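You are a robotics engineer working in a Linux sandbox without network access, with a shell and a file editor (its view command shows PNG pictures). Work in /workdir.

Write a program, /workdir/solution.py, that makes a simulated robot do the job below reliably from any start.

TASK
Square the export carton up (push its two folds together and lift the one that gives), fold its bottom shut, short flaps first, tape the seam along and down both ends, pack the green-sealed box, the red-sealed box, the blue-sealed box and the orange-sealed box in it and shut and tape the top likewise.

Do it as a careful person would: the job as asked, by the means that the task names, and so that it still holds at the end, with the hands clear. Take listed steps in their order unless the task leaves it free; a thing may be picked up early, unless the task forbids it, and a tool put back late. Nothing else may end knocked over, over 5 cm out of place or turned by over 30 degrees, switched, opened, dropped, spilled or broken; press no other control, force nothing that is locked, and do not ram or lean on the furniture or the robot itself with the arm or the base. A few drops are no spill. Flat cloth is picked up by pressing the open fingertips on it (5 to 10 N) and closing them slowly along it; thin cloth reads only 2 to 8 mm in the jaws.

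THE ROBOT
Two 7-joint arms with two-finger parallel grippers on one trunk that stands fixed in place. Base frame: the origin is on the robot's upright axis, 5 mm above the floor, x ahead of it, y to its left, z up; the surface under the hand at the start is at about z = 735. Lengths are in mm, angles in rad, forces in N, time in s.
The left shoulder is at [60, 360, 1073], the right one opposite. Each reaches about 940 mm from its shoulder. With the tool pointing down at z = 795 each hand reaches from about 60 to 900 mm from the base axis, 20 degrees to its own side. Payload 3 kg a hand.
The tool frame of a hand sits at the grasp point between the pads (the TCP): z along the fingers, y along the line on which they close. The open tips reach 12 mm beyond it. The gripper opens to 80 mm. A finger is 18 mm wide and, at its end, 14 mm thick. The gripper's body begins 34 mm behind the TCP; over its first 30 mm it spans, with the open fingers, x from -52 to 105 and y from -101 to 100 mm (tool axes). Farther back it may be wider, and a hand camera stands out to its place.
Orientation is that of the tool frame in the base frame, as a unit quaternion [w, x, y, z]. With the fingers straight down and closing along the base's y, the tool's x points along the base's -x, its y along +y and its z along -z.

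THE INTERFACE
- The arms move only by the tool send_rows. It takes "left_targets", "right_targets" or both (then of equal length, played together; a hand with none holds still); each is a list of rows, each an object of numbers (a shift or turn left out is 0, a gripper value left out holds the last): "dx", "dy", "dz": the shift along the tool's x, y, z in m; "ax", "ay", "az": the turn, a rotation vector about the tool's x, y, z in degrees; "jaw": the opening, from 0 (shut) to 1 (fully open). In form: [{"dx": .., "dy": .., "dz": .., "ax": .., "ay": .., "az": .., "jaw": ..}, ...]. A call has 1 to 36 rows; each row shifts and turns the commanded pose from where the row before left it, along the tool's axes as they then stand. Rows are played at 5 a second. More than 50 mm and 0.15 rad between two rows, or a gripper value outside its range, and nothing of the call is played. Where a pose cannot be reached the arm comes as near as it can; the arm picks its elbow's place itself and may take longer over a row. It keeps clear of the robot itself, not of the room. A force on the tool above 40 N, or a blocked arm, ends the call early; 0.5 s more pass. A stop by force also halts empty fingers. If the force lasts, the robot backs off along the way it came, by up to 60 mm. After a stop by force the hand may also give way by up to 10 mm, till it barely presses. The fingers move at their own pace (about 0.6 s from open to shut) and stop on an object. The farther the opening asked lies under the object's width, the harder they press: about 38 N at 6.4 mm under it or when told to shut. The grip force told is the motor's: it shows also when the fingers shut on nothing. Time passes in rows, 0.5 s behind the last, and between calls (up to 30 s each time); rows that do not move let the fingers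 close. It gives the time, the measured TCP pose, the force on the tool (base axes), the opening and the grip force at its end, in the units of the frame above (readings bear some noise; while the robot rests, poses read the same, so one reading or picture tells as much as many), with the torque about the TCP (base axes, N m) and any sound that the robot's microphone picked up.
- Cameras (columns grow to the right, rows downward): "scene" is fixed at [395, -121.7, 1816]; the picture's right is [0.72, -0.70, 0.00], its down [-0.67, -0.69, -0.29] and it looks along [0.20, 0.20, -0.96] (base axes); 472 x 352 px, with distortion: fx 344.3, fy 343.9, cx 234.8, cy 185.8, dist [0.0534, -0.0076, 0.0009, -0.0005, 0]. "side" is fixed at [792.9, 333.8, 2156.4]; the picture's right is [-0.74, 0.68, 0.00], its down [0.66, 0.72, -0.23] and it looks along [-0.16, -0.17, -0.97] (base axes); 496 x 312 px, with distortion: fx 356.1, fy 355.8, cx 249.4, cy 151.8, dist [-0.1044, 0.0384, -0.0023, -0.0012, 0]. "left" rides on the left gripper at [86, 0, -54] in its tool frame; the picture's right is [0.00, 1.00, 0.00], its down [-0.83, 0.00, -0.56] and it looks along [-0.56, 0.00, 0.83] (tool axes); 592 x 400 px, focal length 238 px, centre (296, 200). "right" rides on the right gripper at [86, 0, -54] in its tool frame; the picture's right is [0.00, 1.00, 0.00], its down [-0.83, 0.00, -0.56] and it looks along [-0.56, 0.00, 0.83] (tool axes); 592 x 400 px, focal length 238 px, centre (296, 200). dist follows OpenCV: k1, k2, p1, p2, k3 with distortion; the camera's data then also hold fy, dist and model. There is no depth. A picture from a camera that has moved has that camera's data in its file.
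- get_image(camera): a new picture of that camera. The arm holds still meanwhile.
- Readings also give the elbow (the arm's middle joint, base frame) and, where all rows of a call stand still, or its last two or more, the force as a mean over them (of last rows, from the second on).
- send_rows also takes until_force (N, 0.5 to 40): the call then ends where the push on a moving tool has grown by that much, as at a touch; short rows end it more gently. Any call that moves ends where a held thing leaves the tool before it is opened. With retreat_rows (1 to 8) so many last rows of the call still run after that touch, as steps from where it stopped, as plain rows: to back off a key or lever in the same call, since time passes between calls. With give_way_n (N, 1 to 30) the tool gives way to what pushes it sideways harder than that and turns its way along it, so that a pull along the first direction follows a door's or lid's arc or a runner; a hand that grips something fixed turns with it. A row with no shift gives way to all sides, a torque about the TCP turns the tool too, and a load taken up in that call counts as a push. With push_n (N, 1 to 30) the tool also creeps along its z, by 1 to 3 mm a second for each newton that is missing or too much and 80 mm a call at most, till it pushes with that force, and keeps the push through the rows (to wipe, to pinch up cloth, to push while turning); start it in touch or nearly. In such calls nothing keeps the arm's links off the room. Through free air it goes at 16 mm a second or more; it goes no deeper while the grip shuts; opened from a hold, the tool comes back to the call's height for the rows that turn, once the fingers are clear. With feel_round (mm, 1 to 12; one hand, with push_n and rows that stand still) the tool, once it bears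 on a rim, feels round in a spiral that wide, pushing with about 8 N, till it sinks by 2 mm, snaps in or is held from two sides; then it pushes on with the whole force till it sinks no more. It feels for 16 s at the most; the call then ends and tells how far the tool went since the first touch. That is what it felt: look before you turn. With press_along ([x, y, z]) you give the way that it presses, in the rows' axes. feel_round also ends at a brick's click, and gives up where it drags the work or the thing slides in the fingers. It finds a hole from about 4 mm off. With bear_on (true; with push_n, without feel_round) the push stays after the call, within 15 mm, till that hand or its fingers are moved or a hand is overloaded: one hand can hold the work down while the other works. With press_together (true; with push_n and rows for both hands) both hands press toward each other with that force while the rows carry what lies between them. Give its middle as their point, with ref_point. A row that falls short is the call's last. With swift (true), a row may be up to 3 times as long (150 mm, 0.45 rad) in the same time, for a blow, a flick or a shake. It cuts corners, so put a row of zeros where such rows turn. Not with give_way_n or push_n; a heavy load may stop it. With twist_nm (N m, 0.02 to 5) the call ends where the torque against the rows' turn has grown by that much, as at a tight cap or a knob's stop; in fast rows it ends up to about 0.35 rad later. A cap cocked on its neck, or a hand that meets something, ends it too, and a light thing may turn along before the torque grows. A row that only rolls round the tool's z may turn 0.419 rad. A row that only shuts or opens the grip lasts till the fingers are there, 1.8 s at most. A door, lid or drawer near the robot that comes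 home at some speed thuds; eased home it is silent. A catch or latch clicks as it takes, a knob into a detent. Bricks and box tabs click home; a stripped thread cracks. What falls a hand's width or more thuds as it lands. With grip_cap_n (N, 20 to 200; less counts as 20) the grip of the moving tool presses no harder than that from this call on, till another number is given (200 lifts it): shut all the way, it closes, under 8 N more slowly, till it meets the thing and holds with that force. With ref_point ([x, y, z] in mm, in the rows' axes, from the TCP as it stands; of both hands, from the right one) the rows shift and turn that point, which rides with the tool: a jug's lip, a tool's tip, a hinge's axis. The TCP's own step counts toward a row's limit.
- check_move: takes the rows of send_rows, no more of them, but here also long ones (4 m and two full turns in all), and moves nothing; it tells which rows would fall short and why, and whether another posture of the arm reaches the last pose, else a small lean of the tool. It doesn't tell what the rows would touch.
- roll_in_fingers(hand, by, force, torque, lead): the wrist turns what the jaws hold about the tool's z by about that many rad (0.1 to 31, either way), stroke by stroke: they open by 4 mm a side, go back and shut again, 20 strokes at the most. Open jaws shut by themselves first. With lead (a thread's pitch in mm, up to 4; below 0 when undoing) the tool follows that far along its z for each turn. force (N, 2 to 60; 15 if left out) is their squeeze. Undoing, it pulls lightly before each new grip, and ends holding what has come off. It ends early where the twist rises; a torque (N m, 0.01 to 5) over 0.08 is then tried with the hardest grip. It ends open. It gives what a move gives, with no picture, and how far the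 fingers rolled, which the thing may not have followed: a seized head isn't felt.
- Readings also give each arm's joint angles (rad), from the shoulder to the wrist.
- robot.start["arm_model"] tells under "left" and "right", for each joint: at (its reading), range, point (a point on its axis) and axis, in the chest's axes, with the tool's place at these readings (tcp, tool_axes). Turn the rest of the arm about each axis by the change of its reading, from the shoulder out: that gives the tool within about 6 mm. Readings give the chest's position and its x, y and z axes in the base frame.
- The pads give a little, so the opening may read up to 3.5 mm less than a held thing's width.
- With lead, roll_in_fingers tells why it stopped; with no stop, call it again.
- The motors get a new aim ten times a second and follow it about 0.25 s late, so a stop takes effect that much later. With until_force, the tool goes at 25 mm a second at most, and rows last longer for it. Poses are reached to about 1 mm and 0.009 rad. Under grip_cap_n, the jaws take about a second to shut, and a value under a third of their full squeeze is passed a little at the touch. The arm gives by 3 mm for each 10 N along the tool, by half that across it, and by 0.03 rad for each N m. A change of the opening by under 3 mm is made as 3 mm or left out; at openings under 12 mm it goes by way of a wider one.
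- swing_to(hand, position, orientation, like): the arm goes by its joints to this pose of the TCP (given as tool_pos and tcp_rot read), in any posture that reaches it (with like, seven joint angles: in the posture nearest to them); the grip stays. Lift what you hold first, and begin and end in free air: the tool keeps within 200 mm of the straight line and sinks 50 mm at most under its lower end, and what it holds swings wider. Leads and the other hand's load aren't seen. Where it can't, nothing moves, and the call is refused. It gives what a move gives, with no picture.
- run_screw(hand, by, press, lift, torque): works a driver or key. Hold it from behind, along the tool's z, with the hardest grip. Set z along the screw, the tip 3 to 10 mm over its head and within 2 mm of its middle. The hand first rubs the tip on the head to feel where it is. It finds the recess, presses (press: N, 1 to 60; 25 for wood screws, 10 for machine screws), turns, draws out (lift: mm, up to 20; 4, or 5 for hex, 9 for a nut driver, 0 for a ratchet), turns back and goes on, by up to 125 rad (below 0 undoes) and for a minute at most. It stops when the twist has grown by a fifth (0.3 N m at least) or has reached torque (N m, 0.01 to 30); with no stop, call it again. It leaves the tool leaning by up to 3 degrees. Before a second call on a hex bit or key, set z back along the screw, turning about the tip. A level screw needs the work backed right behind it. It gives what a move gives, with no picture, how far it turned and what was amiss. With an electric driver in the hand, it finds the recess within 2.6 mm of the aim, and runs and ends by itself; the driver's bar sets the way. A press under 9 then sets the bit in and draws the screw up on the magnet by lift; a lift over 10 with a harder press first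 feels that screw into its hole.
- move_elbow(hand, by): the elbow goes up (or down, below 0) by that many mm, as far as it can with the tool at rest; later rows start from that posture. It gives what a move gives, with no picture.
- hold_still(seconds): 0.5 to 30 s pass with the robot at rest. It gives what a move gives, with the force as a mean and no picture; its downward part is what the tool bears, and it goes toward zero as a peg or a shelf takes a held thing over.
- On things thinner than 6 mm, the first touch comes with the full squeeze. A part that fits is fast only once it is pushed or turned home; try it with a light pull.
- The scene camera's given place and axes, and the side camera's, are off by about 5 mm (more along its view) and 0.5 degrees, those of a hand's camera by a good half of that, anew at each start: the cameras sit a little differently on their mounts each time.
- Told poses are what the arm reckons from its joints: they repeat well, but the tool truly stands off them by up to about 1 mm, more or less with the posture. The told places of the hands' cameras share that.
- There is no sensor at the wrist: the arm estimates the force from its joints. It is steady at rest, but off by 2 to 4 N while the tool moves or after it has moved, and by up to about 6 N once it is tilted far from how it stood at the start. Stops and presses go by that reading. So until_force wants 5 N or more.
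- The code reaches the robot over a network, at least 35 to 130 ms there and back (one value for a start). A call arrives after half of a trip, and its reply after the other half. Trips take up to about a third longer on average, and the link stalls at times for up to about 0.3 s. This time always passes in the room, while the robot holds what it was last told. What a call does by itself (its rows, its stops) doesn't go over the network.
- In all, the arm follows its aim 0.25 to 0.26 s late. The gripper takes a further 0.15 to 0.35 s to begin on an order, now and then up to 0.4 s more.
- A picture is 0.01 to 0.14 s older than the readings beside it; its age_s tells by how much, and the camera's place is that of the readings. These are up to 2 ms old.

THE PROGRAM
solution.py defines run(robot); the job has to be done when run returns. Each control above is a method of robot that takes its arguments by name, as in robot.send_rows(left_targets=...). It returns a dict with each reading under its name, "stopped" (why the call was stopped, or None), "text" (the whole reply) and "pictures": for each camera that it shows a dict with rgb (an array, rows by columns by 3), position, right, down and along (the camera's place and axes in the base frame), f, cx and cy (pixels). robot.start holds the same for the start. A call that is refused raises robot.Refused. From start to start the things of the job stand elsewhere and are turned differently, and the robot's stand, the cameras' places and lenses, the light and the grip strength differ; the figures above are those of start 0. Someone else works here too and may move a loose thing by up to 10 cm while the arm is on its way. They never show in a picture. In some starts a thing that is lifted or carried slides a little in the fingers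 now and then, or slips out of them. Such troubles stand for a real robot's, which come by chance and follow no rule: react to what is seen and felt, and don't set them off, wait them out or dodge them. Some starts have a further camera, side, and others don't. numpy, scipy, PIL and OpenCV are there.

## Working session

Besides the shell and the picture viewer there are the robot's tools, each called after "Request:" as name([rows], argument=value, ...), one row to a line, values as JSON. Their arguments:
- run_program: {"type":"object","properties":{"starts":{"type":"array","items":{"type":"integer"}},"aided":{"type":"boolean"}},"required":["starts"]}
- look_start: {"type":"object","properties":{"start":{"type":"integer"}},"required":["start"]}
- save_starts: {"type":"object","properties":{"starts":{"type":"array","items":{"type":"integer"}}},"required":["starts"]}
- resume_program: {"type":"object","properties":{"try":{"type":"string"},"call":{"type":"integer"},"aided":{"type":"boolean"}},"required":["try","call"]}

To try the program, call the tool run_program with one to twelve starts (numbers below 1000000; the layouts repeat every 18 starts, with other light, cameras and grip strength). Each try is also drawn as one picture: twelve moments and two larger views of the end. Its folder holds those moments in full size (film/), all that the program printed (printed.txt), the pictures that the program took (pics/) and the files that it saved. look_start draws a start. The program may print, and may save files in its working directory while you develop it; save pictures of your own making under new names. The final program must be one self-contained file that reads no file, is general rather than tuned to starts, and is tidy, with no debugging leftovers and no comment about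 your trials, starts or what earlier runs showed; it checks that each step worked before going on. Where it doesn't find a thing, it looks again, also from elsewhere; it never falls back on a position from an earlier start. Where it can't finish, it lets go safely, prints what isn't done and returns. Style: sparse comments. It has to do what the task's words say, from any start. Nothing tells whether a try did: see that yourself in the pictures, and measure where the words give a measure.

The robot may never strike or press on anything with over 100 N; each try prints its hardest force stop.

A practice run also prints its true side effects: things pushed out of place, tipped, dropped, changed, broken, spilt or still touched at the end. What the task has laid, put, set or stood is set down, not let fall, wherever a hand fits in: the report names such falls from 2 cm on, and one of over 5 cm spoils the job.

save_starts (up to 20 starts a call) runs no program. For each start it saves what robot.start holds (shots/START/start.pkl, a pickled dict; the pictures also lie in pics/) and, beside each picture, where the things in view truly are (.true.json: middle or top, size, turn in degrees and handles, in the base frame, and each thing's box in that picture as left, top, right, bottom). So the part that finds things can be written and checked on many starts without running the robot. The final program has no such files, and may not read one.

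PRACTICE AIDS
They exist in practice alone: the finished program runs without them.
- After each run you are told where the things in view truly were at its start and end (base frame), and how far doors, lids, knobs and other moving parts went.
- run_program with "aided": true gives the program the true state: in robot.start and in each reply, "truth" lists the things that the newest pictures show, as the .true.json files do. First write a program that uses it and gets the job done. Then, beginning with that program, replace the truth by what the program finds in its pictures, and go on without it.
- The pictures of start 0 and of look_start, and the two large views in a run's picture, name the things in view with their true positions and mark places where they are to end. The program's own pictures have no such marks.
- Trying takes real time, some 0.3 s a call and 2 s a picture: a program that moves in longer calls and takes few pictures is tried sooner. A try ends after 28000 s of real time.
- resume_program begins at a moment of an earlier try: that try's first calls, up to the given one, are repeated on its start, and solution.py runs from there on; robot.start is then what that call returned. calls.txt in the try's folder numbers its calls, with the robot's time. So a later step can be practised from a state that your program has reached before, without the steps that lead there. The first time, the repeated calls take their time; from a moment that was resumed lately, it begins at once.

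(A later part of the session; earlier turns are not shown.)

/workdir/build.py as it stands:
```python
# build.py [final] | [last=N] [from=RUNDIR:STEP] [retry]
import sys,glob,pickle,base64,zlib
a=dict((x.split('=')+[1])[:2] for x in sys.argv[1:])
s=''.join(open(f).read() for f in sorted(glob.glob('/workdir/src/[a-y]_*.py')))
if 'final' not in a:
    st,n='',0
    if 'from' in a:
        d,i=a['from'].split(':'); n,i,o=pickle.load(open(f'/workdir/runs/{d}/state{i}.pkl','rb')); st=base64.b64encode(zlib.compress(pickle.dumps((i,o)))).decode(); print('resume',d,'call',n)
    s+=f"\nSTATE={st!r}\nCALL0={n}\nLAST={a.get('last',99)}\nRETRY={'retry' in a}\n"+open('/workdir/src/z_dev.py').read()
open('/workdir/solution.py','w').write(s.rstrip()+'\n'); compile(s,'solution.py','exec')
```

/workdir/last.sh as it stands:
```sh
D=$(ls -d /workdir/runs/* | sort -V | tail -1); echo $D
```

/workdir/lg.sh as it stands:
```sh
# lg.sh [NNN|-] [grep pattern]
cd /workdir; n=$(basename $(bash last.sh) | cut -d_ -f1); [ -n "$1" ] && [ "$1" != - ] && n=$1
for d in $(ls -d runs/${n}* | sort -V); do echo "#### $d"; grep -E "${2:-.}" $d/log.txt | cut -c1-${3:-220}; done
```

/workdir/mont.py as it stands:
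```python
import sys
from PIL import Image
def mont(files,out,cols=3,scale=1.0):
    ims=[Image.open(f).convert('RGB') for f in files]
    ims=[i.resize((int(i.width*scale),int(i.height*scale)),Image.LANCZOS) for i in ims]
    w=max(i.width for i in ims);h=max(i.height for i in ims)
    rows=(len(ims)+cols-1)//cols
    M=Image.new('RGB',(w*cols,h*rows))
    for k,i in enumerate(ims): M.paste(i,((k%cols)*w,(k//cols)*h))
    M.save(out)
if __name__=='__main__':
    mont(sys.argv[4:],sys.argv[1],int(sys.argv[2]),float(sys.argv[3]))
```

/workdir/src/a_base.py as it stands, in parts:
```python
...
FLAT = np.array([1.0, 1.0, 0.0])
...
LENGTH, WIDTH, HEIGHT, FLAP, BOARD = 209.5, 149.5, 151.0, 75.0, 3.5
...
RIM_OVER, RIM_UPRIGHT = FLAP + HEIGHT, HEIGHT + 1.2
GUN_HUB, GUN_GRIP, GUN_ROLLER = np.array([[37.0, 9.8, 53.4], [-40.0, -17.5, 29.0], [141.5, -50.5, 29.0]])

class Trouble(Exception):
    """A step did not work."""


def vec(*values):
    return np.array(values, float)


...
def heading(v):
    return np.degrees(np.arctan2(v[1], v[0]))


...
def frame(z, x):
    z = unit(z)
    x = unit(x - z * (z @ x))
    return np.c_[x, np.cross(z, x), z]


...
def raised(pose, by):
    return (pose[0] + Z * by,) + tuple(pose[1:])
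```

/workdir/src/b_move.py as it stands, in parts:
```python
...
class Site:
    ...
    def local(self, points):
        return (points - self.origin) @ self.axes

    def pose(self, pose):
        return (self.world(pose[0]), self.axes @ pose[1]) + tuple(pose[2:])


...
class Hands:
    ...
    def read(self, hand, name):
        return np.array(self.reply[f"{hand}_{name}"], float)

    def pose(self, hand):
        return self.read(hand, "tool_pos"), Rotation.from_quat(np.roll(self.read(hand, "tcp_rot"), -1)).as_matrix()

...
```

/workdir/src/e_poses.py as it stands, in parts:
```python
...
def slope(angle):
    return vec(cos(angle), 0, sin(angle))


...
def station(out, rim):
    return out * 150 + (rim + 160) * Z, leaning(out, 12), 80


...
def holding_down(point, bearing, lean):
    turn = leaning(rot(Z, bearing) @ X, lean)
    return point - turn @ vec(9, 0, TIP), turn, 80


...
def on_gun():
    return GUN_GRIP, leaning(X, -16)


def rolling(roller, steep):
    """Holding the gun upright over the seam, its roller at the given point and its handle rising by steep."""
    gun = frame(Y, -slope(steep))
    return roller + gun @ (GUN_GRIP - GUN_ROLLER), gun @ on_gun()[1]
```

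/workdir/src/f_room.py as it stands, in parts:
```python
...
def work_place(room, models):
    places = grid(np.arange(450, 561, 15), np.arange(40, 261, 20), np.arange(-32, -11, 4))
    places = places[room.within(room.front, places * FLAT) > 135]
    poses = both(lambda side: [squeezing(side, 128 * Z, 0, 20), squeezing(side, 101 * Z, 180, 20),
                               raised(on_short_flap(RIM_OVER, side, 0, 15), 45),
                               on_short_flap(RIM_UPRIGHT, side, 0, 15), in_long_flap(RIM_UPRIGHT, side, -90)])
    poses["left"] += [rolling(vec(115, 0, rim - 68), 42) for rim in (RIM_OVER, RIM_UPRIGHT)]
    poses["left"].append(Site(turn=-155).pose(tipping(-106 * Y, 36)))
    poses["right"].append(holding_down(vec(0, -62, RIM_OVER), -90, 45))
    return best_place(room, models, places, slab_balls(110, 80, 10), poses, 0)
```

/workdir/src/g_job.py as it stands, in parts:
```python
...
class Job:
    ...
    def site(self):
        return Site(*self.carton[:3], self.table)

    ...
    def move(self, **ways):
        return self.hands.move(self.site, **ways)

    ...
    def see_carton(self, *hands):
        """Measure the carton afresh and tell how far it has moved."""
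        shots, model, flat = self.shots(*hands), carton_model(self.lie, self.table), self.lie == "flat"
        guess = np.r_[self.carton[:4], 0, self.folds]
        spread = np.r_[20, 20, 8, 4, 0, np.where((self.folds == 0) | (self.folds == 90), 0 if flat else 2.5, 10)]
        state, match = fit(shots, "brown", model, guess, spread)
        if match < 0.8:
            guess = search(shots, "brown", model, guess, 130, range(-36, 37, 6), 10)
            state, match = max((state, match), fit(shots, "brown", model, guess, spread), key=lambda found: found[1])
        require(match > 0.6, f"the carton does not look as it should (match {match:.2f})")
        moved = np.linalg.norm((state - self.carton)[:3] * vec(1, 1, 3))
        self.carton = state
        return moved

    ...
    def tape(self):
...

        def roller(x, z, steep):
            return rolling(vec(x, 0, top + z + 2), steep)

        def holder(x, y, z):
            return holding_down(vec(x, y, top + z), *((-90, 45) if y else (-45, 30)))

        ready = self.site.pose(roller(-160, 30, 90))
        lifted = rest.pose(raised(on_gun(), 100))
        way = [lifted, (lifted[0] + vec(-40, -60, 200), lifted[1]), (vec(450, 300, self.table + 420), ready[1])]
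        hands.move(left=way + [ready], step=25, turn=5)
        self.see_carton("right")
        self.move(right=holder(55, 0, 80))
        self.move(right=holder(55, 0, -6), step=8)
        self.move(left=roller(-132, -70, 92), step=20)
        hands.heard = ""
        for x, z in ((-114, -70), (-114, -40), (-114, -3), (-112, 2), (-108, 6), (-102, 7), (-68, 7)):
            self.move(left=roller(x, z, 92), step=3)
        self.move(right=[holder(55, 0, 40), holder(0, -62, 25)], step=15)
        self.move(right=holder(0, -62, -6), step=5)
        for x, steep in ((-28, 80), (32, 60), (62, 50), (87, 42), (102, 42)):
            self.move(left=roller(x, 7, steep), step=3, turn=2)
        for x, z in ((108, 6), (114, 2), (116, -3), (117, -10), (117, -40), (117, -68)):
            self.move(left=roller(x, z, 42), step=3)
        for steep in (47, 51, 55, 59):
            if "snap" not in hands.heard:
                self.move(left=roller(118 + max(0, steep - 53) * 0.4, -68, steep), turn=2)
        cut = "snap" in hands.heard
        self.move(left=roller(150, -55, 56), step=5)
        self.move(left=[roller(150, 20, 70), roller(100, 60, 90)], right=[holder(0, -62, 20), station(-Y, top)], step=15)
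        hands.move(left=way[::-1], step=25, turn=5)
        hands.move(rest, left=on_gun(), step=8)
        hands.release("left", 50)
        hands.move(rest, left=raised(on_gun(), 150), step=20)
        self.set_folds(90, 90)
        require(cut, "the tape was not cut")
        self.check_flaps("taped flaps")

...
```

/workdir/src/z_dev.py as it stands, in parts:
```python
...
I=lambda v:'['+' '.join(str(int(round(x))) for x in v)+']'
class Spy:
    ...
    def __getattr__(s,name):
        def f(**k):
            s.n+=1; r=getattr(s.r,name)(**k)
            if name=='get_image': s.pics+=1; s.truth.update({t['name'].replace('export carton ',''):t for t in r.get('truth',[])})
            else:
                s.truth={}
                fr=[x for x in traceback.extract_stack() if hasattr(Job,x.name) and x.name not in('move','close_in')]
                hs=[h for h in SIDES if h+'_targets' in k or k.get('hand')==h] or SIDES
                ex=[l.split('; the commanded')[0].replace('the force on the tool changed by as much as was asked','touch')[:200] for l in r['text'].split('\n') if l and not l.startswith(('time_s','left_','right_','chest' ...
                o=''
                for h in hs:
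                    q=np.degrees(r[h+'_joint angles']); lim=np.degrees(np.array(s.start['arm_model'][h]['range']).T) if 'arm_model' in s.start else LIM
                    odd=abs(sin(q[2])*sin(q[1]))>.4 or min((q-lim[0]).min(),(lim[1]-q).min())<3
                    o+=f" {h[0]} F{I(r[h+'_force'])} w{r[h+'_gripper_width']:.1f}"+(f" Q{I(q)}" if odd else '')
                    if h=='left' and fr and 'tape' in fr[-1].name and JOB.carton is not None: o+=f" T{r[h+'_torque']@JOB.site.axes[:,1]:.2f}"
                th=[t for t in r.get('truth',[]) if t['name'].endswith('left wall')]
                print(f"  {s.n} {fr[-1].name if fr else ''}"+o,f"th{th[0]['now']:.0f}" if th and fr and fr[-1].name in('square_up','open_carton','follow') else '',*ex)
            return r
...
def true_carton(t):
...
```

View /workdir/v/a.png

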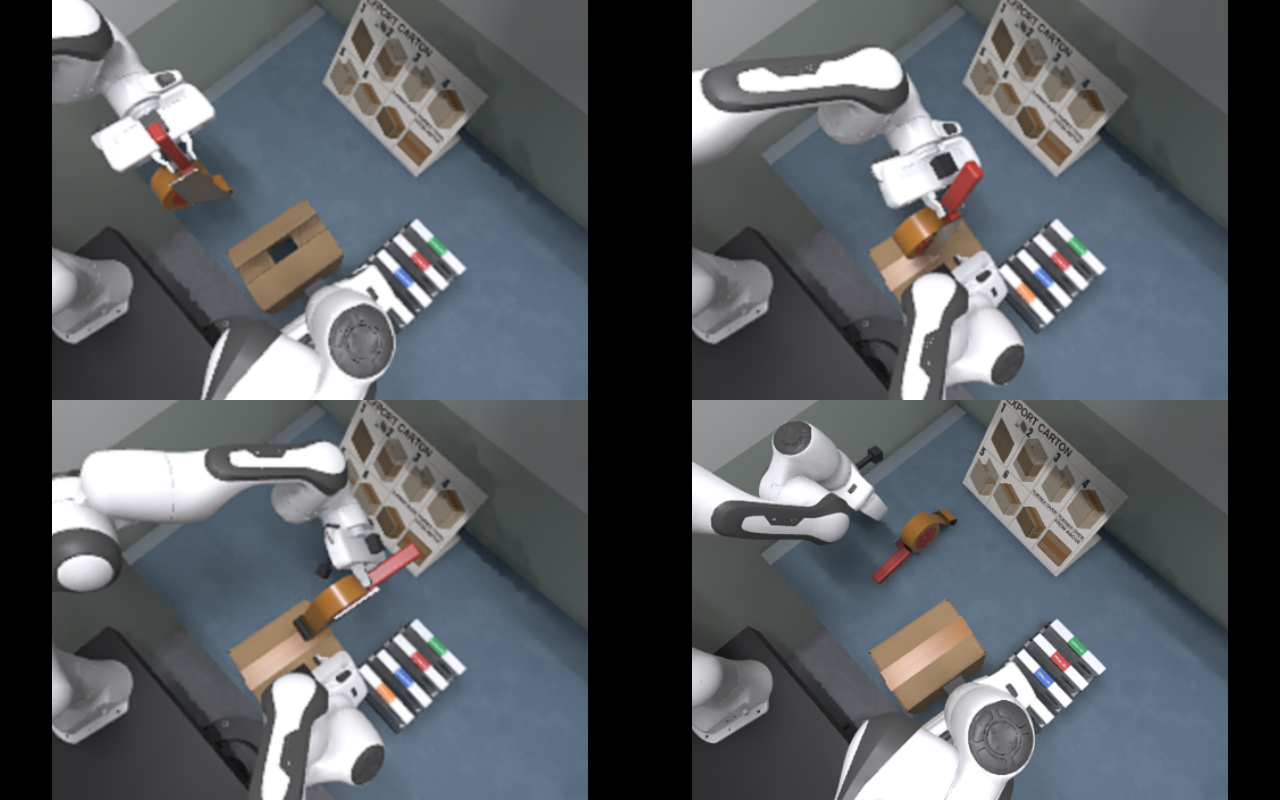

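```bash
cd /workdir && ls runs | tr '\n' ' '; grep -l "snap" runs/0[34]*/printed.txt runs/0[34]*/log.txt 2>/dev/null; sed -n '/^def run/,$p' runs/038_start5/solution.py; cat runs/038_start5/log.txt | cut -c1-200 | head -70
```

```text
002_start0 003_start5 004_start5 005_start5 006_start5 007_start5 008_start5 009_start5 010_start5 011_start5 012_start5 013_start5 014_start5 015_start5 016_start5 017_start5 018_start5 019_start5 020_start5 021_start5 022_start5 023_start5 024_start5 025_start5 026_start5 027_start5 028_start5 029_start5 030_start5 031_start5 032_start5 033_start5 034_start5 035_start5 036_start5 037_start5 038_start5 039_start5 040_start5 041_start5 042_start5 043_start5 044_start5 045_start5 046_start19 046_start32 047_start19 047_start24 047_start32 048_start5 049_start18 049_start20 049_start21 049_start22 049_start23 049_start25 049_start26 049_start27 049_start28 049_start29 049_start30 049_start31 050_start33 050_start34 050_start35 050_start42 051_start0 051_start7 052_start0 053_start0 054_start0 055_start0 056_start0 runs/034_start5/log.txt
runs/035_start5/log.txt
runs/036_start5/log.txt
runs/037_start5/log.txt
runs/038_start5/log.txt
def run(robot):
    b=Bot(robot)
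    try: main(robot,b)
    except Halt as e:
        show(b.last,'HALT')
        for c in('left','right','scene'): robot.get_image(camera=c)
CAM=A(86,0,-54); CAL=unit(A(-.56,0,.83))
def view(target,direction,dist,xhint):
    d=unit(direction); 
    y=unit(np.cross(d,xhint)); R=frame(d,y=y)@rot(Y,np.degrees(np.arcsin(.56)))
    return (np.asarray(target)-d*dist-R@CAM,R)
def T(r): return {t['name'].replace('export carton ',''):t for t in r.get('truth',[])}
def show(r,tag=''):
    t=T(r)
    try:
        a,R,th=cpose(r); c=a+R@A(LL/2+WW/2*cosd(th),0,WW/2*sind(th)); ps=f"th={th:.0f} c{c.round()} u{(R[:,0]*100).round()} w{(R[:,1]*100).round()}"
    except Exception as e: ps='?'
    print('   ',tag,ps,' '.join(f"{''.join(w[0] for w in n.split()[:2])}={v['now']:.0f}" for n,v in sorted(t.items()) if 'flap' in n and abs(v['now'])>1.5),[l for l in r['text'].split('\n') if 'sound' in l or 'heard' in l] or '')
sind=lambda a:np.sin(np.radians(a)); cosd=lambda a:np.cos(np.radians(a))
def extra(r):
    ks=('time_s','left_','right_','chest','stops so','left joints allow','right joints allow')
    return [l for l in r['text'].split('\n') if not l.startswith(ks)]
ROLLER=A(141.5,-50.5,0); GRIP=A(-40,-17.5,0)
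def gunpose(p,s,beta,tilt=16):
    xg=-(s*cosd(beta)+Z*sind(beta)); zg=np.cross(Z,s); G=np.c_[xg,np.cross(zg,xg),zg]
    return (p+G@(GRIP-ROLLER),G@frame(A(sind(tilt),0,-cosd(tilt)),x=X))
import builtins
def print(*a):
    with open('log.txt','a') as f: builtins.print(*a,file=f)
from scipy.optimize import least_squares
LL,WW=209.5,149.5
def cpose(r):
    t=T(r); th=None
    for n in('left wall','right wall','back wall'):
        if n in t: th=t[n]['now'] if n!='back wall' else 180-t[n]['now']
    d=A(WW*cosd(th),0,WW*sind(th)); C=A(LL,0,0)
    M={'left wall':d,'back wall':C+d,'right wall':C}
    for e,s in(('top',1),('bottom',-1)):
        M.update({f'front {e} flap':C/2+s*75.5*Y,f'back {e} flap':C/2+d+s*75.5*Y,f'left {e} flap':d/2+s*72*Y,f'right {e} flap':C+d/2+s*72*Y})
    a=np.array([M[n] for n in M if n in t]); q=np.array([t[n]['pivot'] for n in M if n in t])
    R=Rot.align_vectors(q-q.mean(0),a-a.mean(0))[0].as_matrix()
    return q.mean(0)-R@a.mean(0),R,th

def centre(r):
    a,R,th=cpose(r); return a+R@A(LL/2+WW/2*cosd(th),0,WW/2*sind(th)),R,th
SIDE=dict(left=1,right=-1)
def both(f): return {h:f(s) for h,s in SIDE.items()}
class Kin:
    def __init__(s,start,h):
        m=start['arm_model'][h]; c=np.array(start['chest position']); s.at=A(*m['at']); s.rng=np.array(m['range'])
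        s.pt=np.array(m['point'])+c; s.ax=np.array([unit(j) for j in m['axis']]); s.tcp=np.array(m['tcp'])+c; s.R=np.array(m['tool_axes']).T
    def fk(s,q):
        R=np.eye(3);t=np.zeros(3);P=[];W=[]
        for p,a,r in zip(s.pt,s.ax,Rot.from_rotvec(s.ax*(q-s.at)[:,None]).as_matrix()):
            P.append(R@p+t);W.append(R@a); t=t+R@(p-r@p); R=R@r
        return R@s.tcp+t,R@s.R,np.array(P),np.array(W)
    def ik(s,p,R,q,n=40):
        mid=s.rng.mean(1); half=(s.rng[:,1]-s.rng[:,0])/2
        for i in range(n):
            t,r,P,W=s.fk(q); e=np.r_[(p-t)/300,Rot.from_matrix(R@r.T).as_rotvec()]
            J=np.r_[np.cross(W,t-P).T/300,W.T]; Ji=J.T@np.linalg.inv(J@J.T+1e-3*np.eye(6))
            d=Ji@e-(np.eye(7)-Ji@J)@(((q-mid)/half)**7*.3+q*A(0,0,.1,0,.03,0,0))*(i<n-6)
            q=np.clip(q+d*min(1,.4/max(abs(d).max(),1e-9)),s.rng[:,0],s.rng[:,1])
        return q,np.linalg.norm(e)*300
    def best(s,p,R):
        c=[s.ik(p,R,A(0,0,0,2,0,1,k)) for k in(-2.8,-.8,1.2)]
        return min(c,key=lambda v:v[1]+abs(v[0][2])+.3*abs(v[0][4])+.3*abs(v[0][6]+.785))
def swing(b,h,P,like=None):
    q,e=Kin(b.r.start,h).best(P[0],P[1]) if like is None else (np.radians(like),0)
    x=Rot.from_matrix(P[1]).as_quat()
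    b.last=b.r.swing_to(hand=h,position=[float(v) for v in P[0]],orientation=[float(v) for v in np.roll(x,1)],like=[float(v) for v in q])
    print('swing',b.last['time_s'],h,round(e),np.degrees(q).round(),np.degrees(b.last[h+'_joint angles']).round(),(b.pose(h)[0]-P[0]).round(1),extra(b.last))
    b.cmd[h]=(P[0],P[1])
up=lambda P,d:(P[0]+Z*d,)+P[1:]
def box(b):
    c,R,th=centre(b.last); u=unit(R[:,0]*A(1,1,0)); v=np.cross(Z,u); return c+Z*75.5,u*np.sign(u[1]),v*np.sign(v[1])
def flap(hinge,out,a,rad,tilt,gap,inner=False,back=0):
    # fingertips on a flap folded in by a; camera outward
    R=frame(-Z*cosd(tilt)-out*sind(tilt),x=out); n=out*cosd(a)+Z*sind(a); e=Z*cosd(a)-out*sind(a)
    if not inner and a<-tilt:
        return (hinge+75*e+3.5*n+R@A(9+back,0,75-rad-12),R,gap)
    if inner: n=-n
    return (hinge+rad*e+n*((0 if inner else 3.5)+back)+R@A(9*np.sign(n@R[:,0]),0,-12),R,gap)
def spread(robot,b,deep=90):
    top,u,v=box(b)
    F=lambda s,a,back=0: flap(top+s*v*WW/2,s*v,a,62,np.interp(-a,[0,40],[14,20]),60,True,back)
    b.move(**both(lambda s:[up(F(s,-30),60),up(F(s,0,8),50),F(s,0,8)]),step=20)
    for a in range(30,deep+1,15):
        b.move(**both(lambda s:F(s,-a)),step=5,say=a>70); show(b.last,-a)
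    show(robot.hold_still(seconds=3))
    b.move(**both(lambda s:[F(s,-60),F(s,-30),up(F(s,-30),60)]),step=10); show(b.last,'rest')
def shorts(robot,b,deep=150):
    top,u,v=box(b)
    F=lambda s,a,back=0: flap(top-3.5*Z+s*u*LL/2,s*u,a,np.interp(a,[60,135,165],[60,40,32]),np.interp(a,[90,150],[22,12]),60,False,back)
    b.move(**both(lambda s:[up(F(s,0,15),45),F(s,0,15)]),step=20)
    for a in range(30,deep+1,15):
        b.move(**both(lambda s:F(s,a)),step=5,say=a>100)
        if a>100: show(b.last,a)
    show(robot.hold_still(seconds=25))
    b.move(**both(lambda s:[F(s,120),F(s,100),F(s,70),up(F(s,30),50)]),step=10); show(b.last,'rest')
def longs(robot,b):
    top,u,v=box(b)
    F=lambda s,a,back=0: flap(top+s*v*WW/2,s*v,a,np.interp(a,[-50,0,30,90],[62,52,55,45]),np.interp(a,[-15,0,40,90],[0,5,18,25]),60,False,back)
    b.move(**both(lambda s:[up(F(s,-55,15),70),F(s,-55,15)]),step=20)
    for a in(-40,-20,0,10,20,30,45,70,90):
        b.move(**both(lambda s:F(s,a)),step=5); show(b.last,a)
    robot.get_image(camera='left')
    show(robot.hold_still(seconds=25))
    b.move(**both(lambda s:[F(s,60),F(s,30),up(F(s,30),50)]),step=10); show(b.last,'rest')
def seam(b):
    c,R,th=centre(b.last); u=unit(R[:,0]*A(1,1,0)); u*=np.sign(u[0]); return c+Z*79,u,np.cross(Z,u)
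def tapes(r):
    print('    TAPE',[{k:v for k,v in t.items() if k!='box'} for t in r['truth'] if 'tape' in t['name'] or 'seam' in t['name']])
def holder(top,s,v):
    def H(x,y,z,yaw,t,gap=80):
        o=rot(Z,-yaw)@s; R=frame(-Z*cosd(t)-o*sind(t),x=o); return (top+s*x+v*y+Z*z-R@A(9,0,12),R,gap)
    return H
def main(robot,b):
    top,s,v=seam(b); z0=739.3; H=holder(top,s,v)
    b.move(**both(lambda k:[(top+Z*140+k*Y*200,None)]))
    G0=rot(Z,20); g=A(657,533,z0+29); tilt=16
    R=G0@frame(A(sind(tilt),0,-cosd(tilt)),x=X); p=g+G0@GRIP
    swing(b,'left',(p+300*Z-Y*80,R))
    b.move(left=[(p+120*Z,R,50)],right=H(55,0,80,45,30)); b.move(left=(p,R),right=H(55,0,-6,45,30),step=10)
    b.move(left=(p,R,0),grip_cap_n=200)
    b.move(left=(p+100*Z,R),step=10); b.look('left'); tapes(b.last)
    Gp=lambda x,z,beta: gunpose(top+s*(x+2)+Z*(z+2),s,beta)
    way=[(p+100*Z,R),(p+300*Z-Y*60,R),(A(450,350,1150),Gp(0,0,90)[1])]
    b.move(left=way+[Gp(-160,30,90),Gp(-130,-70,92)],step=25,turn=5); print(np.degrees(b.last['left_joint angles']),b.last['left_elbow'])
    b.look('left','side'); tapes(b.last)
    def G(x,z,beta=92):
        b.move(left=Gp(x,z,beta),step=3,turn=2,say=0); print('   ',x,z,beta,(b.force('left')@np.c_[s,Z]).round(1),b.last['left_gripper_width'],round(np.degrees(b.last['left_joint angles'][6])),round(b.last['left_torque']@v,2))
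    for z in(-70,-40,-10): G(-116,z)
    for x,z in((-116,-3),(-114,2),(-110,6),(-104,7),(-70,7)): G(x,z)
    b.move(right=[H(55,0,40,45,30),H(0,-62,25,90,45)],step=15); b.move(right=[H(0,-62,-6,90,45)],step=5); show(b.last)
    for x,beta in((-30,80),(30,60),(60,50),(85,42),(100,42)): G(x,7,beta)
    for x,z in((106,6),(112,2),(114,-3),(115,-10),(115,-25),(115,-40),(115,-55),(115,-68)): G(x,z,42)
    show(b.last); print(np.degrees(b.last['left_joint angles']),b.last['left_elbow'])
    for beta in (48,54,60): G(116+max(0,beta-53)*.4,-68,beta)
    G(150,-55,60)
    b.move(left=[Gp(150,20,70),Gp(100,60,90)],right=[H(0,-110,80,90,15)],step=15); b.look('right'); show(b.last)
    b.move(left=way[::-1],step=25,turn=5); b.move(left=(p,R),step=8); b.move(left=[(p,R,50)]*4+[(p+Z*150,R)]); b.look('left'); tapes(b.last)
    b.move(right=[H(120,-60,50,45,0)],step=15); b.look('right'); show(b.last)
    b.move(right=[H(-120,-60,50,135,0)],step=15); b.look('right'); show(b.last)
t 248.8 l e[-1  0  0] F[0 0 1] w60.3 | r e[-1  0  0] F[-1  2  0] w59.6 
swing 250.6 left 0 [  -4.   -3.   -1.  127.   -6.   40. -161.] [  -2.   -3.   -4.  128.   -6.   40. -162.] [-0.4 -0.4  0.2] []
t 252.6 l e[0 0 0] F[0 1 1] w50.3 | r e[0 1 0] F[-2  1  3] w79.5 
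t 255.6 l e[ 0 -1  0] F[ 2  0 -1] w50.3 | r e[0 0 4] F[-1  0 12] w79.2 
t 257.5 l e[ 0 -1  0] F[ 2 -1  0] w21.8 
t 260.1 l e[0 0 0] F[ 0  0 -4] w21.8 
    TAPE [{'name': 'red tape gun', 'centre': [657.0, 533.0, 868.0], 'size': [307.0, 125.0, 58.0], 'yaw': 20.0, 'tilt': 0, 'foot_top_z': [838.0, 897.0], 'handles': [[575.0, 485.0, 868.0]]}]
t 269.2 l e[ 0 -1  0] F[ 4  4 -4] w21.8 
t 271.6 l e[-1 -1  0] F[ 3  2 -3] w21.8 
[  -1.5  -20.2   -0.2  152.3   59.4   98.5 -140. ] [27.9, 358.9, 1397.9]
    TAPE [{'name': 'red tape gun', 'centre': [327.0, 188.0, 1041.0], 'size': [307.0, 125.0, 58.0], 'yaw': -28.0, 'tilt': 90, 'foot_top_z': [886.0, 1197.0], 'handles': [[340.0, 181.0, 1135.0]]}]
t 274.5 l e[-1  0  0] F[-2  3 -3] w21.8  heard: rip
    -116 -70 92 [-3.5 -3.3] 21.8 -138 0.97
t 277.1 l e[-1  0  0] F[ 1  3 -5] w21.8  heard: rip
    -116 -40 92 [-0.4 -5.1] 21.8 -135 0.97
t 279.7 l e[-1  0  0] F[ 1  4 -6] w21.8  heard: rip
    -116 -10 92 [-1.1 -5.8] 21.8 -131 0.93
    -116 -3 92 [-2.8 -3.5] 21.8 -130 0.96
t 281.9 l e[ 0 -1  1] F[ 1  1 -2] w21.8  heard: rip
    -114 2 92 [ 0.2 -1.9] 21.8 -130 0.37
    -110 6 92 [ 0.1 -3.1] 21.8 -130 0.47
    -104 7 92 [1.4 0.6] 21.8 -130 0.07
t 287.2 l e[ 0 -1  2] F[ 2  2 -1] w21.8  heard: rip, rip
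    -70 7 92 [ 0.9 -1.4] 21.8 -130 0.15
t 290.1 r e[-1  0  0] F[-1  2 -1] w79.5 
t 292.1 r e[-1  1  4] F[-2  2  7] w79.5 
     th=90 c[491. 106. 890.] u[ 90. -44.   0.] w[  -0.   -0. -100.] bb=90 fb=90 lb=90 rb=90 
t 298.1 l e[0 0 2] F[2 1 5] w21.8  heard: rip, rip
    -30 7 80 [1.5 4.6] 21.8 -116 0.42
t 305.9 l e[0 0 2] F[2 2 6] w21.8  heard: rip, rip, rip
    30 7 60 [0.5 0.6] 21.8 -90 0.41
t 312.5 l e[0 0 1] F[2 2 0] w21.8  heard: rip, rip
    60 7 50 [1.2 0.4] 21.8 -76 0.43
t 316.5 l e[0 0 0] F[3 2 0] w21.8  heard: rip
    85 7 42 [ 1.4 -0.1] 21.8 -62 0.39
t 318.1 l e[-1  0  0] F[2 2 1] w21.8  heard: rip
    100 7 42 [1.  0.9] 21.8 -58 0.48
    106 6 42 [4.2 2.7] 21.8 -57 0.46
    112 2 42 [3.1 0.5] 21.8 -55 0.18
t 321.5 l e[1 0 1] F[ 9 -2  0] w21.8  heard: rip
    114 -3 42 [8.4 0. ] 21.8 -56 -0.54
    115 -10 42 [ 5.9 -2.4] 21.8 -57 -0.5
    115 -25 42 [ 5. -3.] 21.8 -58 -0.5
t 325.9 l e[ 1  0 -1] F[ 5  1 -4] w21.8  heard: rip
    115 -40 42 [ 4.6 -3.6] 21.8 -60 -0.47
    115 -55 42 [ 5.3 -3.4] 21.8 -61 -0.38
t 329.1 l e[ 0 -1 -1] F[ 5  1 -3] w21.8  heard: rip
    115 -68 42 [ 3.9 -2.7] 21.8 -63 -0.49
     th=90 c[491. 106. 890.] u[ 90. -44.  -0.] w[   0.    0. -100.] bb=90 fb=90 lb=90 rb=90 ['heard: rip']
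[  8.8  63.5   8.6  42.3  64.4 109.1 -62.5] [374.0, 299.1, 1141.0]
t 331.1 l e[0 0 0] F[ 4  0 -3] w21.8  heard: snap
    116.0 -68 48 [ 3.9 -3.4] 21.8 -73 -0.33
    116.4 -68 54 [13.   2.1] 21.8 -81 -0.44
    118.8 -68 60 [16.  6.] 22.2 -89 -0.7
    150 -55 60 [ 1.3 -4.7] 22.2 -83 0.08
t 341.9 l e[-1 -2  1] F[ 4  2 -4] w21.8 | r e[0 0 0] F[ 0  0 -1] w79.5 
     th=90 c[488. 105. 890.] u[ 91. -43.  -0.] w[  -0.   -0. -100.] bb=90 fb=90 ft=2 lb=90 rb=90 
t 351.2 l e[-3 -1  1] F[-1  0 -5] w21.8 
t 353.1 l e[-3  0  2] F[ 1  0 -3] w21.8 
t 356.3 l e[-3  0  2] F[-1  0 -3] w21.8 
t 359.1 l e[-3  0  2] F[ 0  1 -1] w50.0 
    TAPE [{'name': 'red tape gun', 'centre': [655.0, 532.0, 768.0], 'size': [307.0, 125.0, 58.0], 'yaw': 20.0, 'tilt': 0, 'foot_top_z': [739.0, 797.0], 'handles': [[573.0, 484.0, 768.0]]}]
t 362.7 r e[0 0 0] F[-1  2  2] w79.5 
     th=90 c[488. 105. 890.] u[ 91. -42.   0.] w[   0.   -0. -100.] bb=90 fb=90 ft=2 lb=90 rb=90 
t 367.7 r e[0 0 0] F[0 0 2] w79.5 
     th=90 c[488. 105. 890.] u[ 91. -42.  -0.] w[  -1.   -0. -100.] bb=90 fb=90 ft=2 lb=90 rb=90 
```

```bash
cd /workdir && python3 - <<'E'
p='src/z_dev.py'; s=open(p).read()
s=s.replace("""                th=[t for t""","""                if fr and any('tape' in x.name for x in fr) and r.get('truth') and 'left' in JOB.hands.loaded:
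                    try:
                        t={t['name'].replace('export carton ',''):t for t in r['truth']}; S=JOB.site; c,R,_=true_carton(t); u=R[:,0]*np.sign(R[:,0]@S.axes[:,0])
                        o+=f" c{I(S.local(c)-(JOB.rim-75.5)*Z)} pitch{np.degrees(u[2]):.1f} yaw{heading(u@S.axes):.1f} "+' '.join(f"{v['now']:.0f}" for n,v in sorted(t.items()) if 'flap' in n and ('bottom' in n)==(JOB.lie=='over'))
                        g=t.get('red tape gun')
                        if g and g['tilt']>80:
                            a=S.local(vec(*g['centre'])); d=S.local(vec(*g['handles'][0]))-a; st=np.degrees(np.arctan2(d[2],d[0]))+10.3
                            o+=f" gun{I(a+frame(Y,-slope(st))@(GUN_ROLLER*FLAT)-(JOB.rim+BOARD)*Z)} st{st:.0f}"
                    except Exception as e: o+=' ?'
                th=[t for t""")
open(p,'w').write(s)
p='src/g_job.py'; s=open(p).read()
s=s.replace("""        self.move(right=[holder(55, 0, 40)""","""        raise Trouble("dev")
        self.move(right=[holder(55, 0, 40)""").replace("(-102, 7), (-68, 7)):","(-102, 7), (-95, 7)):")
open('/tmp/g.py','w').write(open(p).read()); open(p,'w').write(s)
E
python3 build.py last=9 from=056_start0:9; cp /tmp/g.py src/g_job.py
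```

```text
resume 056_start0 call 122
```

Request:
resume_program(try="056_start0", call=122, aided=true)

```text
start 0: the program ran to its end; ended at 378 s after 25 calls; force stops 0; side effects: ship back bottom is still touched; ship front bottom is still touched; ship gun is still touched; picture: runs/057_start0/film.png
truly, at the start (base frame, mm): green-sealed box middle [736.0, -183.0, 802.0], turned 87.0 degrees; export carton inside top [621.0, 240.0, 813.0], turned -119.0 degrees; red-sealed box middle [678.0, -178.0, 802.0], turned 87.0 degrees; blue-sealed box middle [620.0, -177.0, 802.0], turned 87.0 degrees; orange-sealed box middle [562.0, -172.0, 802.0], turned 87.0 degrees; export carton left bottom flap middle [600.0, 286.0, 743.0], turned to 0.0 degrees (shut 90.0, open 0.0); export carton front bottom flap middle [582.0, 262.0, 737.0], turned to 0.0 degrees (shut 90.0, open 0.0); export carton left wall middle [696.0, 233.0, 743.0], turned to 2.0 degrees (shut 90.0, open 0.0); ribbed foam stand middle [649.0, -178.0, 752.0], turned 87.0 degrees; export carton back bottom flap middle [510.0, 131.0, 746.0], turned to 0.0 degrees (shut 90.0, open 0.0); export carton back wall middle [609.0, 76.0, 746.0], turned to 178.0 degrees (shut 90.0, open 0.0); export carton left top flap middle [793.0, 180.0, 743.0], turned to 0.0 degrees (shut 90.0, open 0.0); export carton front top flap middle [781.0, 152.0, 737.0], turned to 0.0 degrees (shut 90.0, open 0.0); export carton right bottom flap middle [499.0, 102.0, 739.0], turned to -0.0 degrees (shut 90.0, open 0.0); export carton right wall middle [595.0, 49.0, 739.0], turned to 2.0 degrees (shut 90.0, open 0.0); red tape gun middle [667.0, 492.0, 764.0], turned 3.0 degrees
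truly, at the end (base frame, mm): export carton middle [437.0, -32.0, 886.0], turned -8.0 degrees; green-sealed box middle [736.0, -183.0, 802.0], turned 87.0 degrees; export carton inside top [448.0, 44.0, 956.0], turned -8.0 degrees; red-sealed box middle [678.0, -178.0, 802.0], turned 87.0 degrees; blue-sealed box middle [620.0, -177.0, 802.0], turned 87.0 degrees; orange-sealed box middle [562.0, -172.0, 802.0], turned 87.0 degrees; export carton right bottom flap middle [518.0, 35.0, 958.0], turned to 90.1 degrees (shut 90.0, open 0.0); export carton back bottom flap middle [457.0, 82.0, 962.0], turned to 90.1 degrees (shut 90.0, open 0.0); red tape gun middle [297.0, 75.0, 1116.0], turned 170.0 degrees; export carton front bottom flap middle [442.0, 6.0, 962.0], turned to 90.3 degrees (shut 90.0, open 0.0); export carton right wall middle [555.0, 29.0, 886.0], turned to 88.6 degrees (shut 90.0, open 0.0); export carton left bottom flap middle [381.0, 53.0, 958.0], turned to 90.0 degrees (shut 90.0, open 0.0); export carton back wall middle [462.0, 120.0, 886.0], turned to 91.4 degrees (shut 90.0, open 0.0); export carton right top flap middle [555.0, 29.0, 776.0], turned to -0.0 degrees (shut 90.0, open 0.0); export carton back top flap middle [462.0, 119.0, 773.0], turned to 1.2 degrees (shut 90.0, open 0.0); ribbed foam stand middle [649.0, -178.0, 752.0], turned 87.0 degrees
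truly, parts that move: export carton left bottom flap turns from 90 (shut) to 0 (open) degrees: 0 at the start, 0 to 90 on the way, 90 at the end; export carton front bottom flap turns from 90 (shut) to 0 (open) degrees: 0 at the start, 0 to 90.3 on the way, 90.3 at the end; export carton left wall turns from 90 (shut) to 0 (open) degrees: 2 at the start, 2 to 89 on the way, 88.6 at the end; export carton back bottom flap turns from 90 (shut) to 0 (open) degrees: 0 at the start, -91.3 to 90.1 on the way, 90.1 at the end; export carton back wall turns from 90 (shut) to 0 (open) degrees: 178 at the start, 90.9 to 178 on the way, 91.4 at the end; export carton left top flap turns from 90 (shut) to 0 (open) degrees: 0 at the start, 0 to 1.4 on the way, 1.4 at the end; export carton front top flap turns from 90 (shut) to 0 (open) degrees: 0 at the start, 0 to 3.8 on the way, 3.8 at the end; export carton right bottom flap turns from 90 (shut) to 0 (open) degrees: -0 at the start, -0.1 to 142.9 on the way, 90.1 at the end
```

```bash
cd /workdir && bash lg.sh | tail -n +12; d=$(bash last.sh); python3 mont.py v/a.png 2 1.0 $(ls $d/pics/*.png | tail -3)
```

```text
  133 tape l F[1 -3 -3] w22.0 T0.13 c[0 0 0] pitch-0.0 yaw0.4 49 49 88 88 gun[-161 1 30] st90 
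* see_carton p4 m0.93 [450.4  52.1  -8.4  89.3   0. ] [45 80 51 80 1 1 0 2] err [-0.1  4.2  0.3] th89 z150.7 bb49 fb49 lb88 rb88
  135 tape r F[0 -1 -2] w79.8 c[0 -4 0] pitch0.1 yaw-0.3 49 49 88 88 gun[-161 -1 30] st90 
  136 tape r F[-1 1 12] w79.4 c[0 -8 0] pitch0.0 yaw0.1 90 90 90 90 gun[-161 -1 30] st90 
  137 tape l F[2 -3 -5] w22.0 Q[-4 -48 28 172 98 87 -127] T0.03 c[0 -8 0] pitch0.0 yaw0.1 90 90 90 90 gun[-135 0 -71] st91 
  138 tape l F[-2 -2 -4] w22.0 T0.67 c[0 -8 0] pitch-0.1 yaw0.1 90 90 90 90 gun[-122 1 -72] st90 
  139 tape l F[-3 -1 -5] w22.0 T0.82 c[0 -8 0] pitch-0.0 yaw0.3 90 90 90 90 gun[-120 1 -41] st90  heard: rip
  140 tape l F[-2 -3 -5] w22.0 T0.59 c[0 -8 0] pitch-0.0 yaw0.3 90 90 90 90 gun[-122 1 -5] st90 
  141 tape l F[0 -2 -2] w22.0 T0.41 c[0 -8 0] pitch0.0 yaw0.3 90 90 90 90 gun[-116 0 2] st91 
  142 tape l F[-4 -1 -2] w22.0 T0.70 c[0 -8 0] pitch0.0 yaw0.3 90 90 90 90 gun[-114 1 5] st90  heard: snap, rip
  143 tape l F[-5 -2 2] w22.0 T1.00 c[0 -8 0] pitch0.0 yaw0.3 90 90 90 90 gun[-111 1 7] st90 
  144 tape l F[-7 -2 8] w22.4 T1.31 c[0 -8 0] pitch0.0 yaw0.3 90 90 90 90 gun[-110 0 8] st88 
FAILED tape the bottom Trouble('dev')
```

View /workdir/v/a.png

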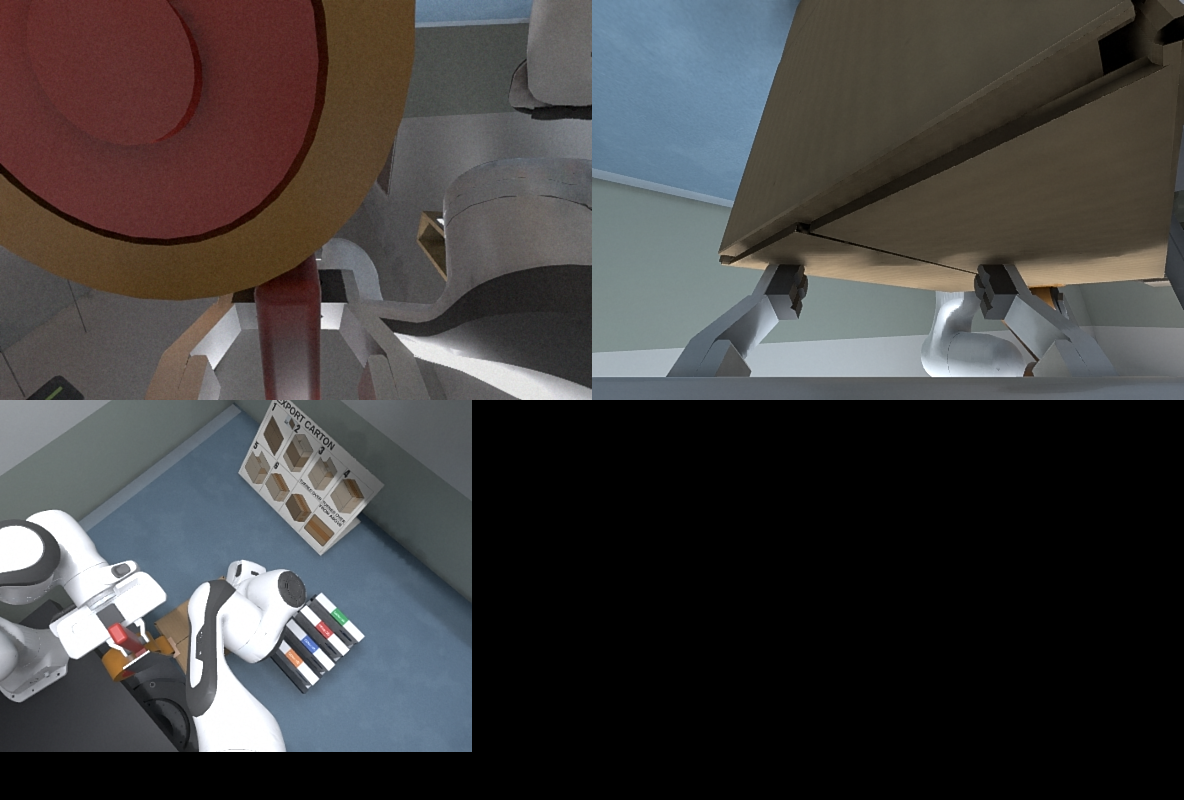

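```bash
cd /workdir && for n in 034 035 036 037; do echo "## $n"; grep -B2 -A2 snap runs/${n}_start5/log.txt | cut -c1-150; done; ls runs/03[0-3]_start5; for n in 031 032 033; do echo "## $n"; cat runs/${n}_start5/printed.txt runs/${n}_start5/log.txt 2>/dev/null | grep -c . ; grep -h -A1 "heard" runs/${n}_start5/printed.txt runs/${n}_start5/log.txt 2>/dev/null| cut -c1-120 | head -20; done
```

```text
## 034
    let go th=90 c[491. 107. 890.] u[ 90. -44.  -0.] w[  -0.    0. -100.] bb=83 fb=84 rb=89 
t 298.8 r e[-1 -1 -5] F[0 1 0] w69.6 
swing 303.2 right 0 [ 60.   4.   8. 125. -51.  49.  33.] [ 47.   4.  21. 125. -52.  50.  34.] [-0.2  0.3  0.6] ['heard: snap']
    TAPE [{'name': 'red tape gun', 'centre': [384.0, 182.0, 1129.0], 'size': [307.0, 125.0, 58.0], 'yaw': 58.0, 'tilt': 64, 'foot_top_z': [976.0, 1283
t 306.4 l e[0 0 1] F[ 4  1 -4] w21.8 
## 035
t 312.7 l e[ 0  1 -1] F[ 3  1 -4] w21.8 
t 314.3 l e[0 2 0] F[ 4  2 -3] w21.8 
t 315.7 l e[ 0  2 -1] F[ 3  1 -3] w21.8  heard: snap
     th=90 c[492. 106. 890.] u[ 89. -45.  -0.] w[  -0.    0. -100.] bb=90 fb=90 rb=90 
    TAPE [{'name': 'red tape gun', 'centre': [425.0, 143.0, 1123.0], 'size': [307.0, 125.0, 58.0], 'yaw': 11.0, 'tilt': 88, 'foot_top_z': [966.0, 1279
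## 036
t 316.0 r e[0 0 3] F[-2  3 16] w79.5 
     th=90 c[491. 105. 890.] u[ 90. -44.  -0.] w[  -0.   -0. -100.] bb=90 fb=90 ft=2 lb=90 rb=90 
t 320.2 l e[1 0 0] F[ 2  2 -4] w21.8  heard: snap
    0 10 85 [ 1.6 -4. ] 21.8
     th=90 c[491. 105. 890.] u[ 90. -44.  -0.] w[  -0.   -0. -100.] bb=90 fb=90 ft=2 lb=90 rb=90 ['heard: snap']
    30 10 75 [ 1.6 -3.8] 21.8
     th=90 c[491. 105. 890.] u[ 90. -44.  -0.] w[  -0.   -0. -100.] bb=90 fb=90 ft=2 lb=90 rb=90 
## 037
    116 -10 62 [ 1.8 -2.6] 21.8 95 -0.18
    116 -20 62 [ 4.2 -2.8] 21.8 94 -0.24
t 334.5 l e[2 0 2] F[ 5  1 -1] w21.8  heard: snap
    116 -30 62 [ 3.9 -1. ] 21.8 94 -0.19
t 335.9 l e[ 2  0 10] F[ 9 -1 16] w21.8  heard: rip, snap
    116 -40 62 [ 8.4 16.4] 21.8 93 0.14
    116 -50 62 [12.  35.9] 21.8 94 0.69
runs/030_start5:
calls.txt
film
film.png
log.txt
pics
printed.txt
solution.py

runs/031_start5:
calls.txt
film
film.png
log.txt
pics
printed.txt
solution.py

runs/032_start5:
calls.txt
film
film.png
log.txt
pics
printed.txt
solution.py

runs/033_start5:
calls.txt
film
film.png
log.txt
pics
printed.txt
solution.py
## 031
14
## 032
22
## 033
40
t 279.9 l e[ 1 -1  0] F[ 3  3 -4] w21.8  heard: rip
    -120 th=90 c[492. 108. 890.] u[ 90. -44.  -0.] w[  -0.   -0. -100.] bb=86 fb=87 lb=90 rb=90 ['heard: rip']
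t 280.7 l e[ 0 -1  0] F[ 1  3 -4] w21.8 
--
t 284.5 l e[0 0 0] F[ 1  4 -5] w21.8  heard: rip
    -20 th=90 c[492. 107. 891.] u[ 90. -44.  -0.] w[  -0.    0. -100.] bb=86 fb=87 lb=90 rb=90 ['heard: rip']
t 286.1 l e[0 0 0] F[ 1  2 -3] w21.8 
--
t 293.2 l e[-2  0  1] F[-4  4  0] w23.7  heard: rip
    -85 th=90 c[492. 107. 891.] u[ 90. -44.  -0.] w[  -0.    0. -100.] bb=88 fb=88 lb=90 rb=90 ['heard: rip']
t 295.2 l e[-7  3  1] F[-5  4  1] w25.5  left hand out of reach, approached as far as the arm can: row 7 (row 7: the arm
```

```bash
cd /workdir && python3 - <<'E'
p='src/a_base.py'; s=open(p).read()
s=s.replace("""

class Trouble""","""ROLLER_RADIUS = 12.5


class Trouble""",1)
open(p,'w').write(s)
p='src/e_poses.py'; s=open(p).read()
s=s.replace("""    return roller + gun @ (GUN_GRIP - GUN_ROLLER), gun @ on_gun()[1]
""","""    return roller + gun @ (GUN_GRIP - GUN_ROLLER) + 2.5 * Z, gun @ on_gun()[1]


def pressing_tape(point, facing, steep):
    \"\"\"Aims into the card by as much as the arm gives under the firmest press that the grip can bear.\"\"\"
    normal = slope(facing)
    arm = -rolling(0 * X, steep)[0]
    lever = np.cross(arm, normal)
    force = 950 / max(abs(lever[1]), 105)
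    twist = 5.5e-5 * force * lever
    return rolling(point + (ROLLER_RADIUS - 0.4 * force) * normal - np.cross(twist, arm), steep + np.degrees(twist[1]))
""")
open(p,'w').write(s)
p='src/f_room.py'; s=open(p).read()
s=s.replace("""    poses["left"] += [rolling(vec(115, 0, rim - 68), 42) for rim in (RIM_OVER, RIM_UPRIGHT)]
""","""    poses["left"] += [rolling(vec(x, 0, rim - 68), steep) for rim in (RIM_OVER, RIM_UPRIGHT)
                      for x, steep in ((-128, 90), (112, 40))]
""")
open(p,'w').write(s)
p='src/g_job.py'; s=open(p).read()
a=s.index("        def roller(x, z, steep):"); b=s.index("        hands.move(left=way[::-1]")
s=s[:a]+'''        def roller(x, z, steep):
            return rolling(vec(x, 0, top + z), steep)

        def holder(x, y, z):
            return holding_down(vec(x, y, top + z), *((-90, 45) if y else (-45, 30)))

        def roll(*track):
            for x, z, facing, steep in track:
                self.move(left=pressing_tape(vec(x, 0, top + z), facing, steep), step=3, turn=2)

        end = LENGTH / 2 + BOARD
        corner = [(end, -70, 0), (end, -40, 0), (end, -7, 0), (end, -7, 23), (end - 3.5, -3.5, 45), (end - 7, 0, 68), (end - 7, 0, 90)]
        ready = self.site.pose(roller(-150, 30, 90))
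        lifted = rest.pose(raised(on_gun(), 100))
        way = [lifted, (lifted[0] + vec(-40, -60, 200), lifted[1]), (vec(450, 300, self.table + 420), ready[1])]
        hands.move(left=way + [ready], step=25, turn=5)
        self.see_carton("right")
        self.move(right=holder(40, 0, 80))
        self.move(right=holder(40, 0, -7), step=8)
        self.move(left=roller(-128, -70, 90), step=20)
        hands.heard = ""
        roll(*[(-x, z, 180 - facing, 88) for x, z, facing in corner], (-65, 0, 90, 86))
        self.move(right=[holder(40, 0, 40), holder(0, -62, 25)], step=15)
        self.move(right=holder(0, -62, -7), step=5)
        roll((-28, 0, 90, 80), (32, 0, 90, 62), (85, 0, 90, 44), *[(*place, 43) for place in corner[::-1]])
        for steep in (47, 50, 53, 57):
            if "snap" not in hands.heard:
                roll((end + (steep - 47) * 0.6, -70, 0, steep))
        cut = "snap" in hands.heard
        self.move(left=roller(150, -55, 56), step=5)
        self.move(left=[roller(150, 20, 70), roller(100, 60, 90)], right=[holder(0, -62, 20), station(-Y, top)], step=15)
'''+s[b:]
s=s.replace("""        self.carton = state
        return moved""","""        if len(shots) > 1 or moved > 12:
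            self.carton = state
        return moved""")
open(p,'w').write(s)
E
python3 build.py last=18 from=056_start0:9
```

```text
resume 056_start0 call 122
```

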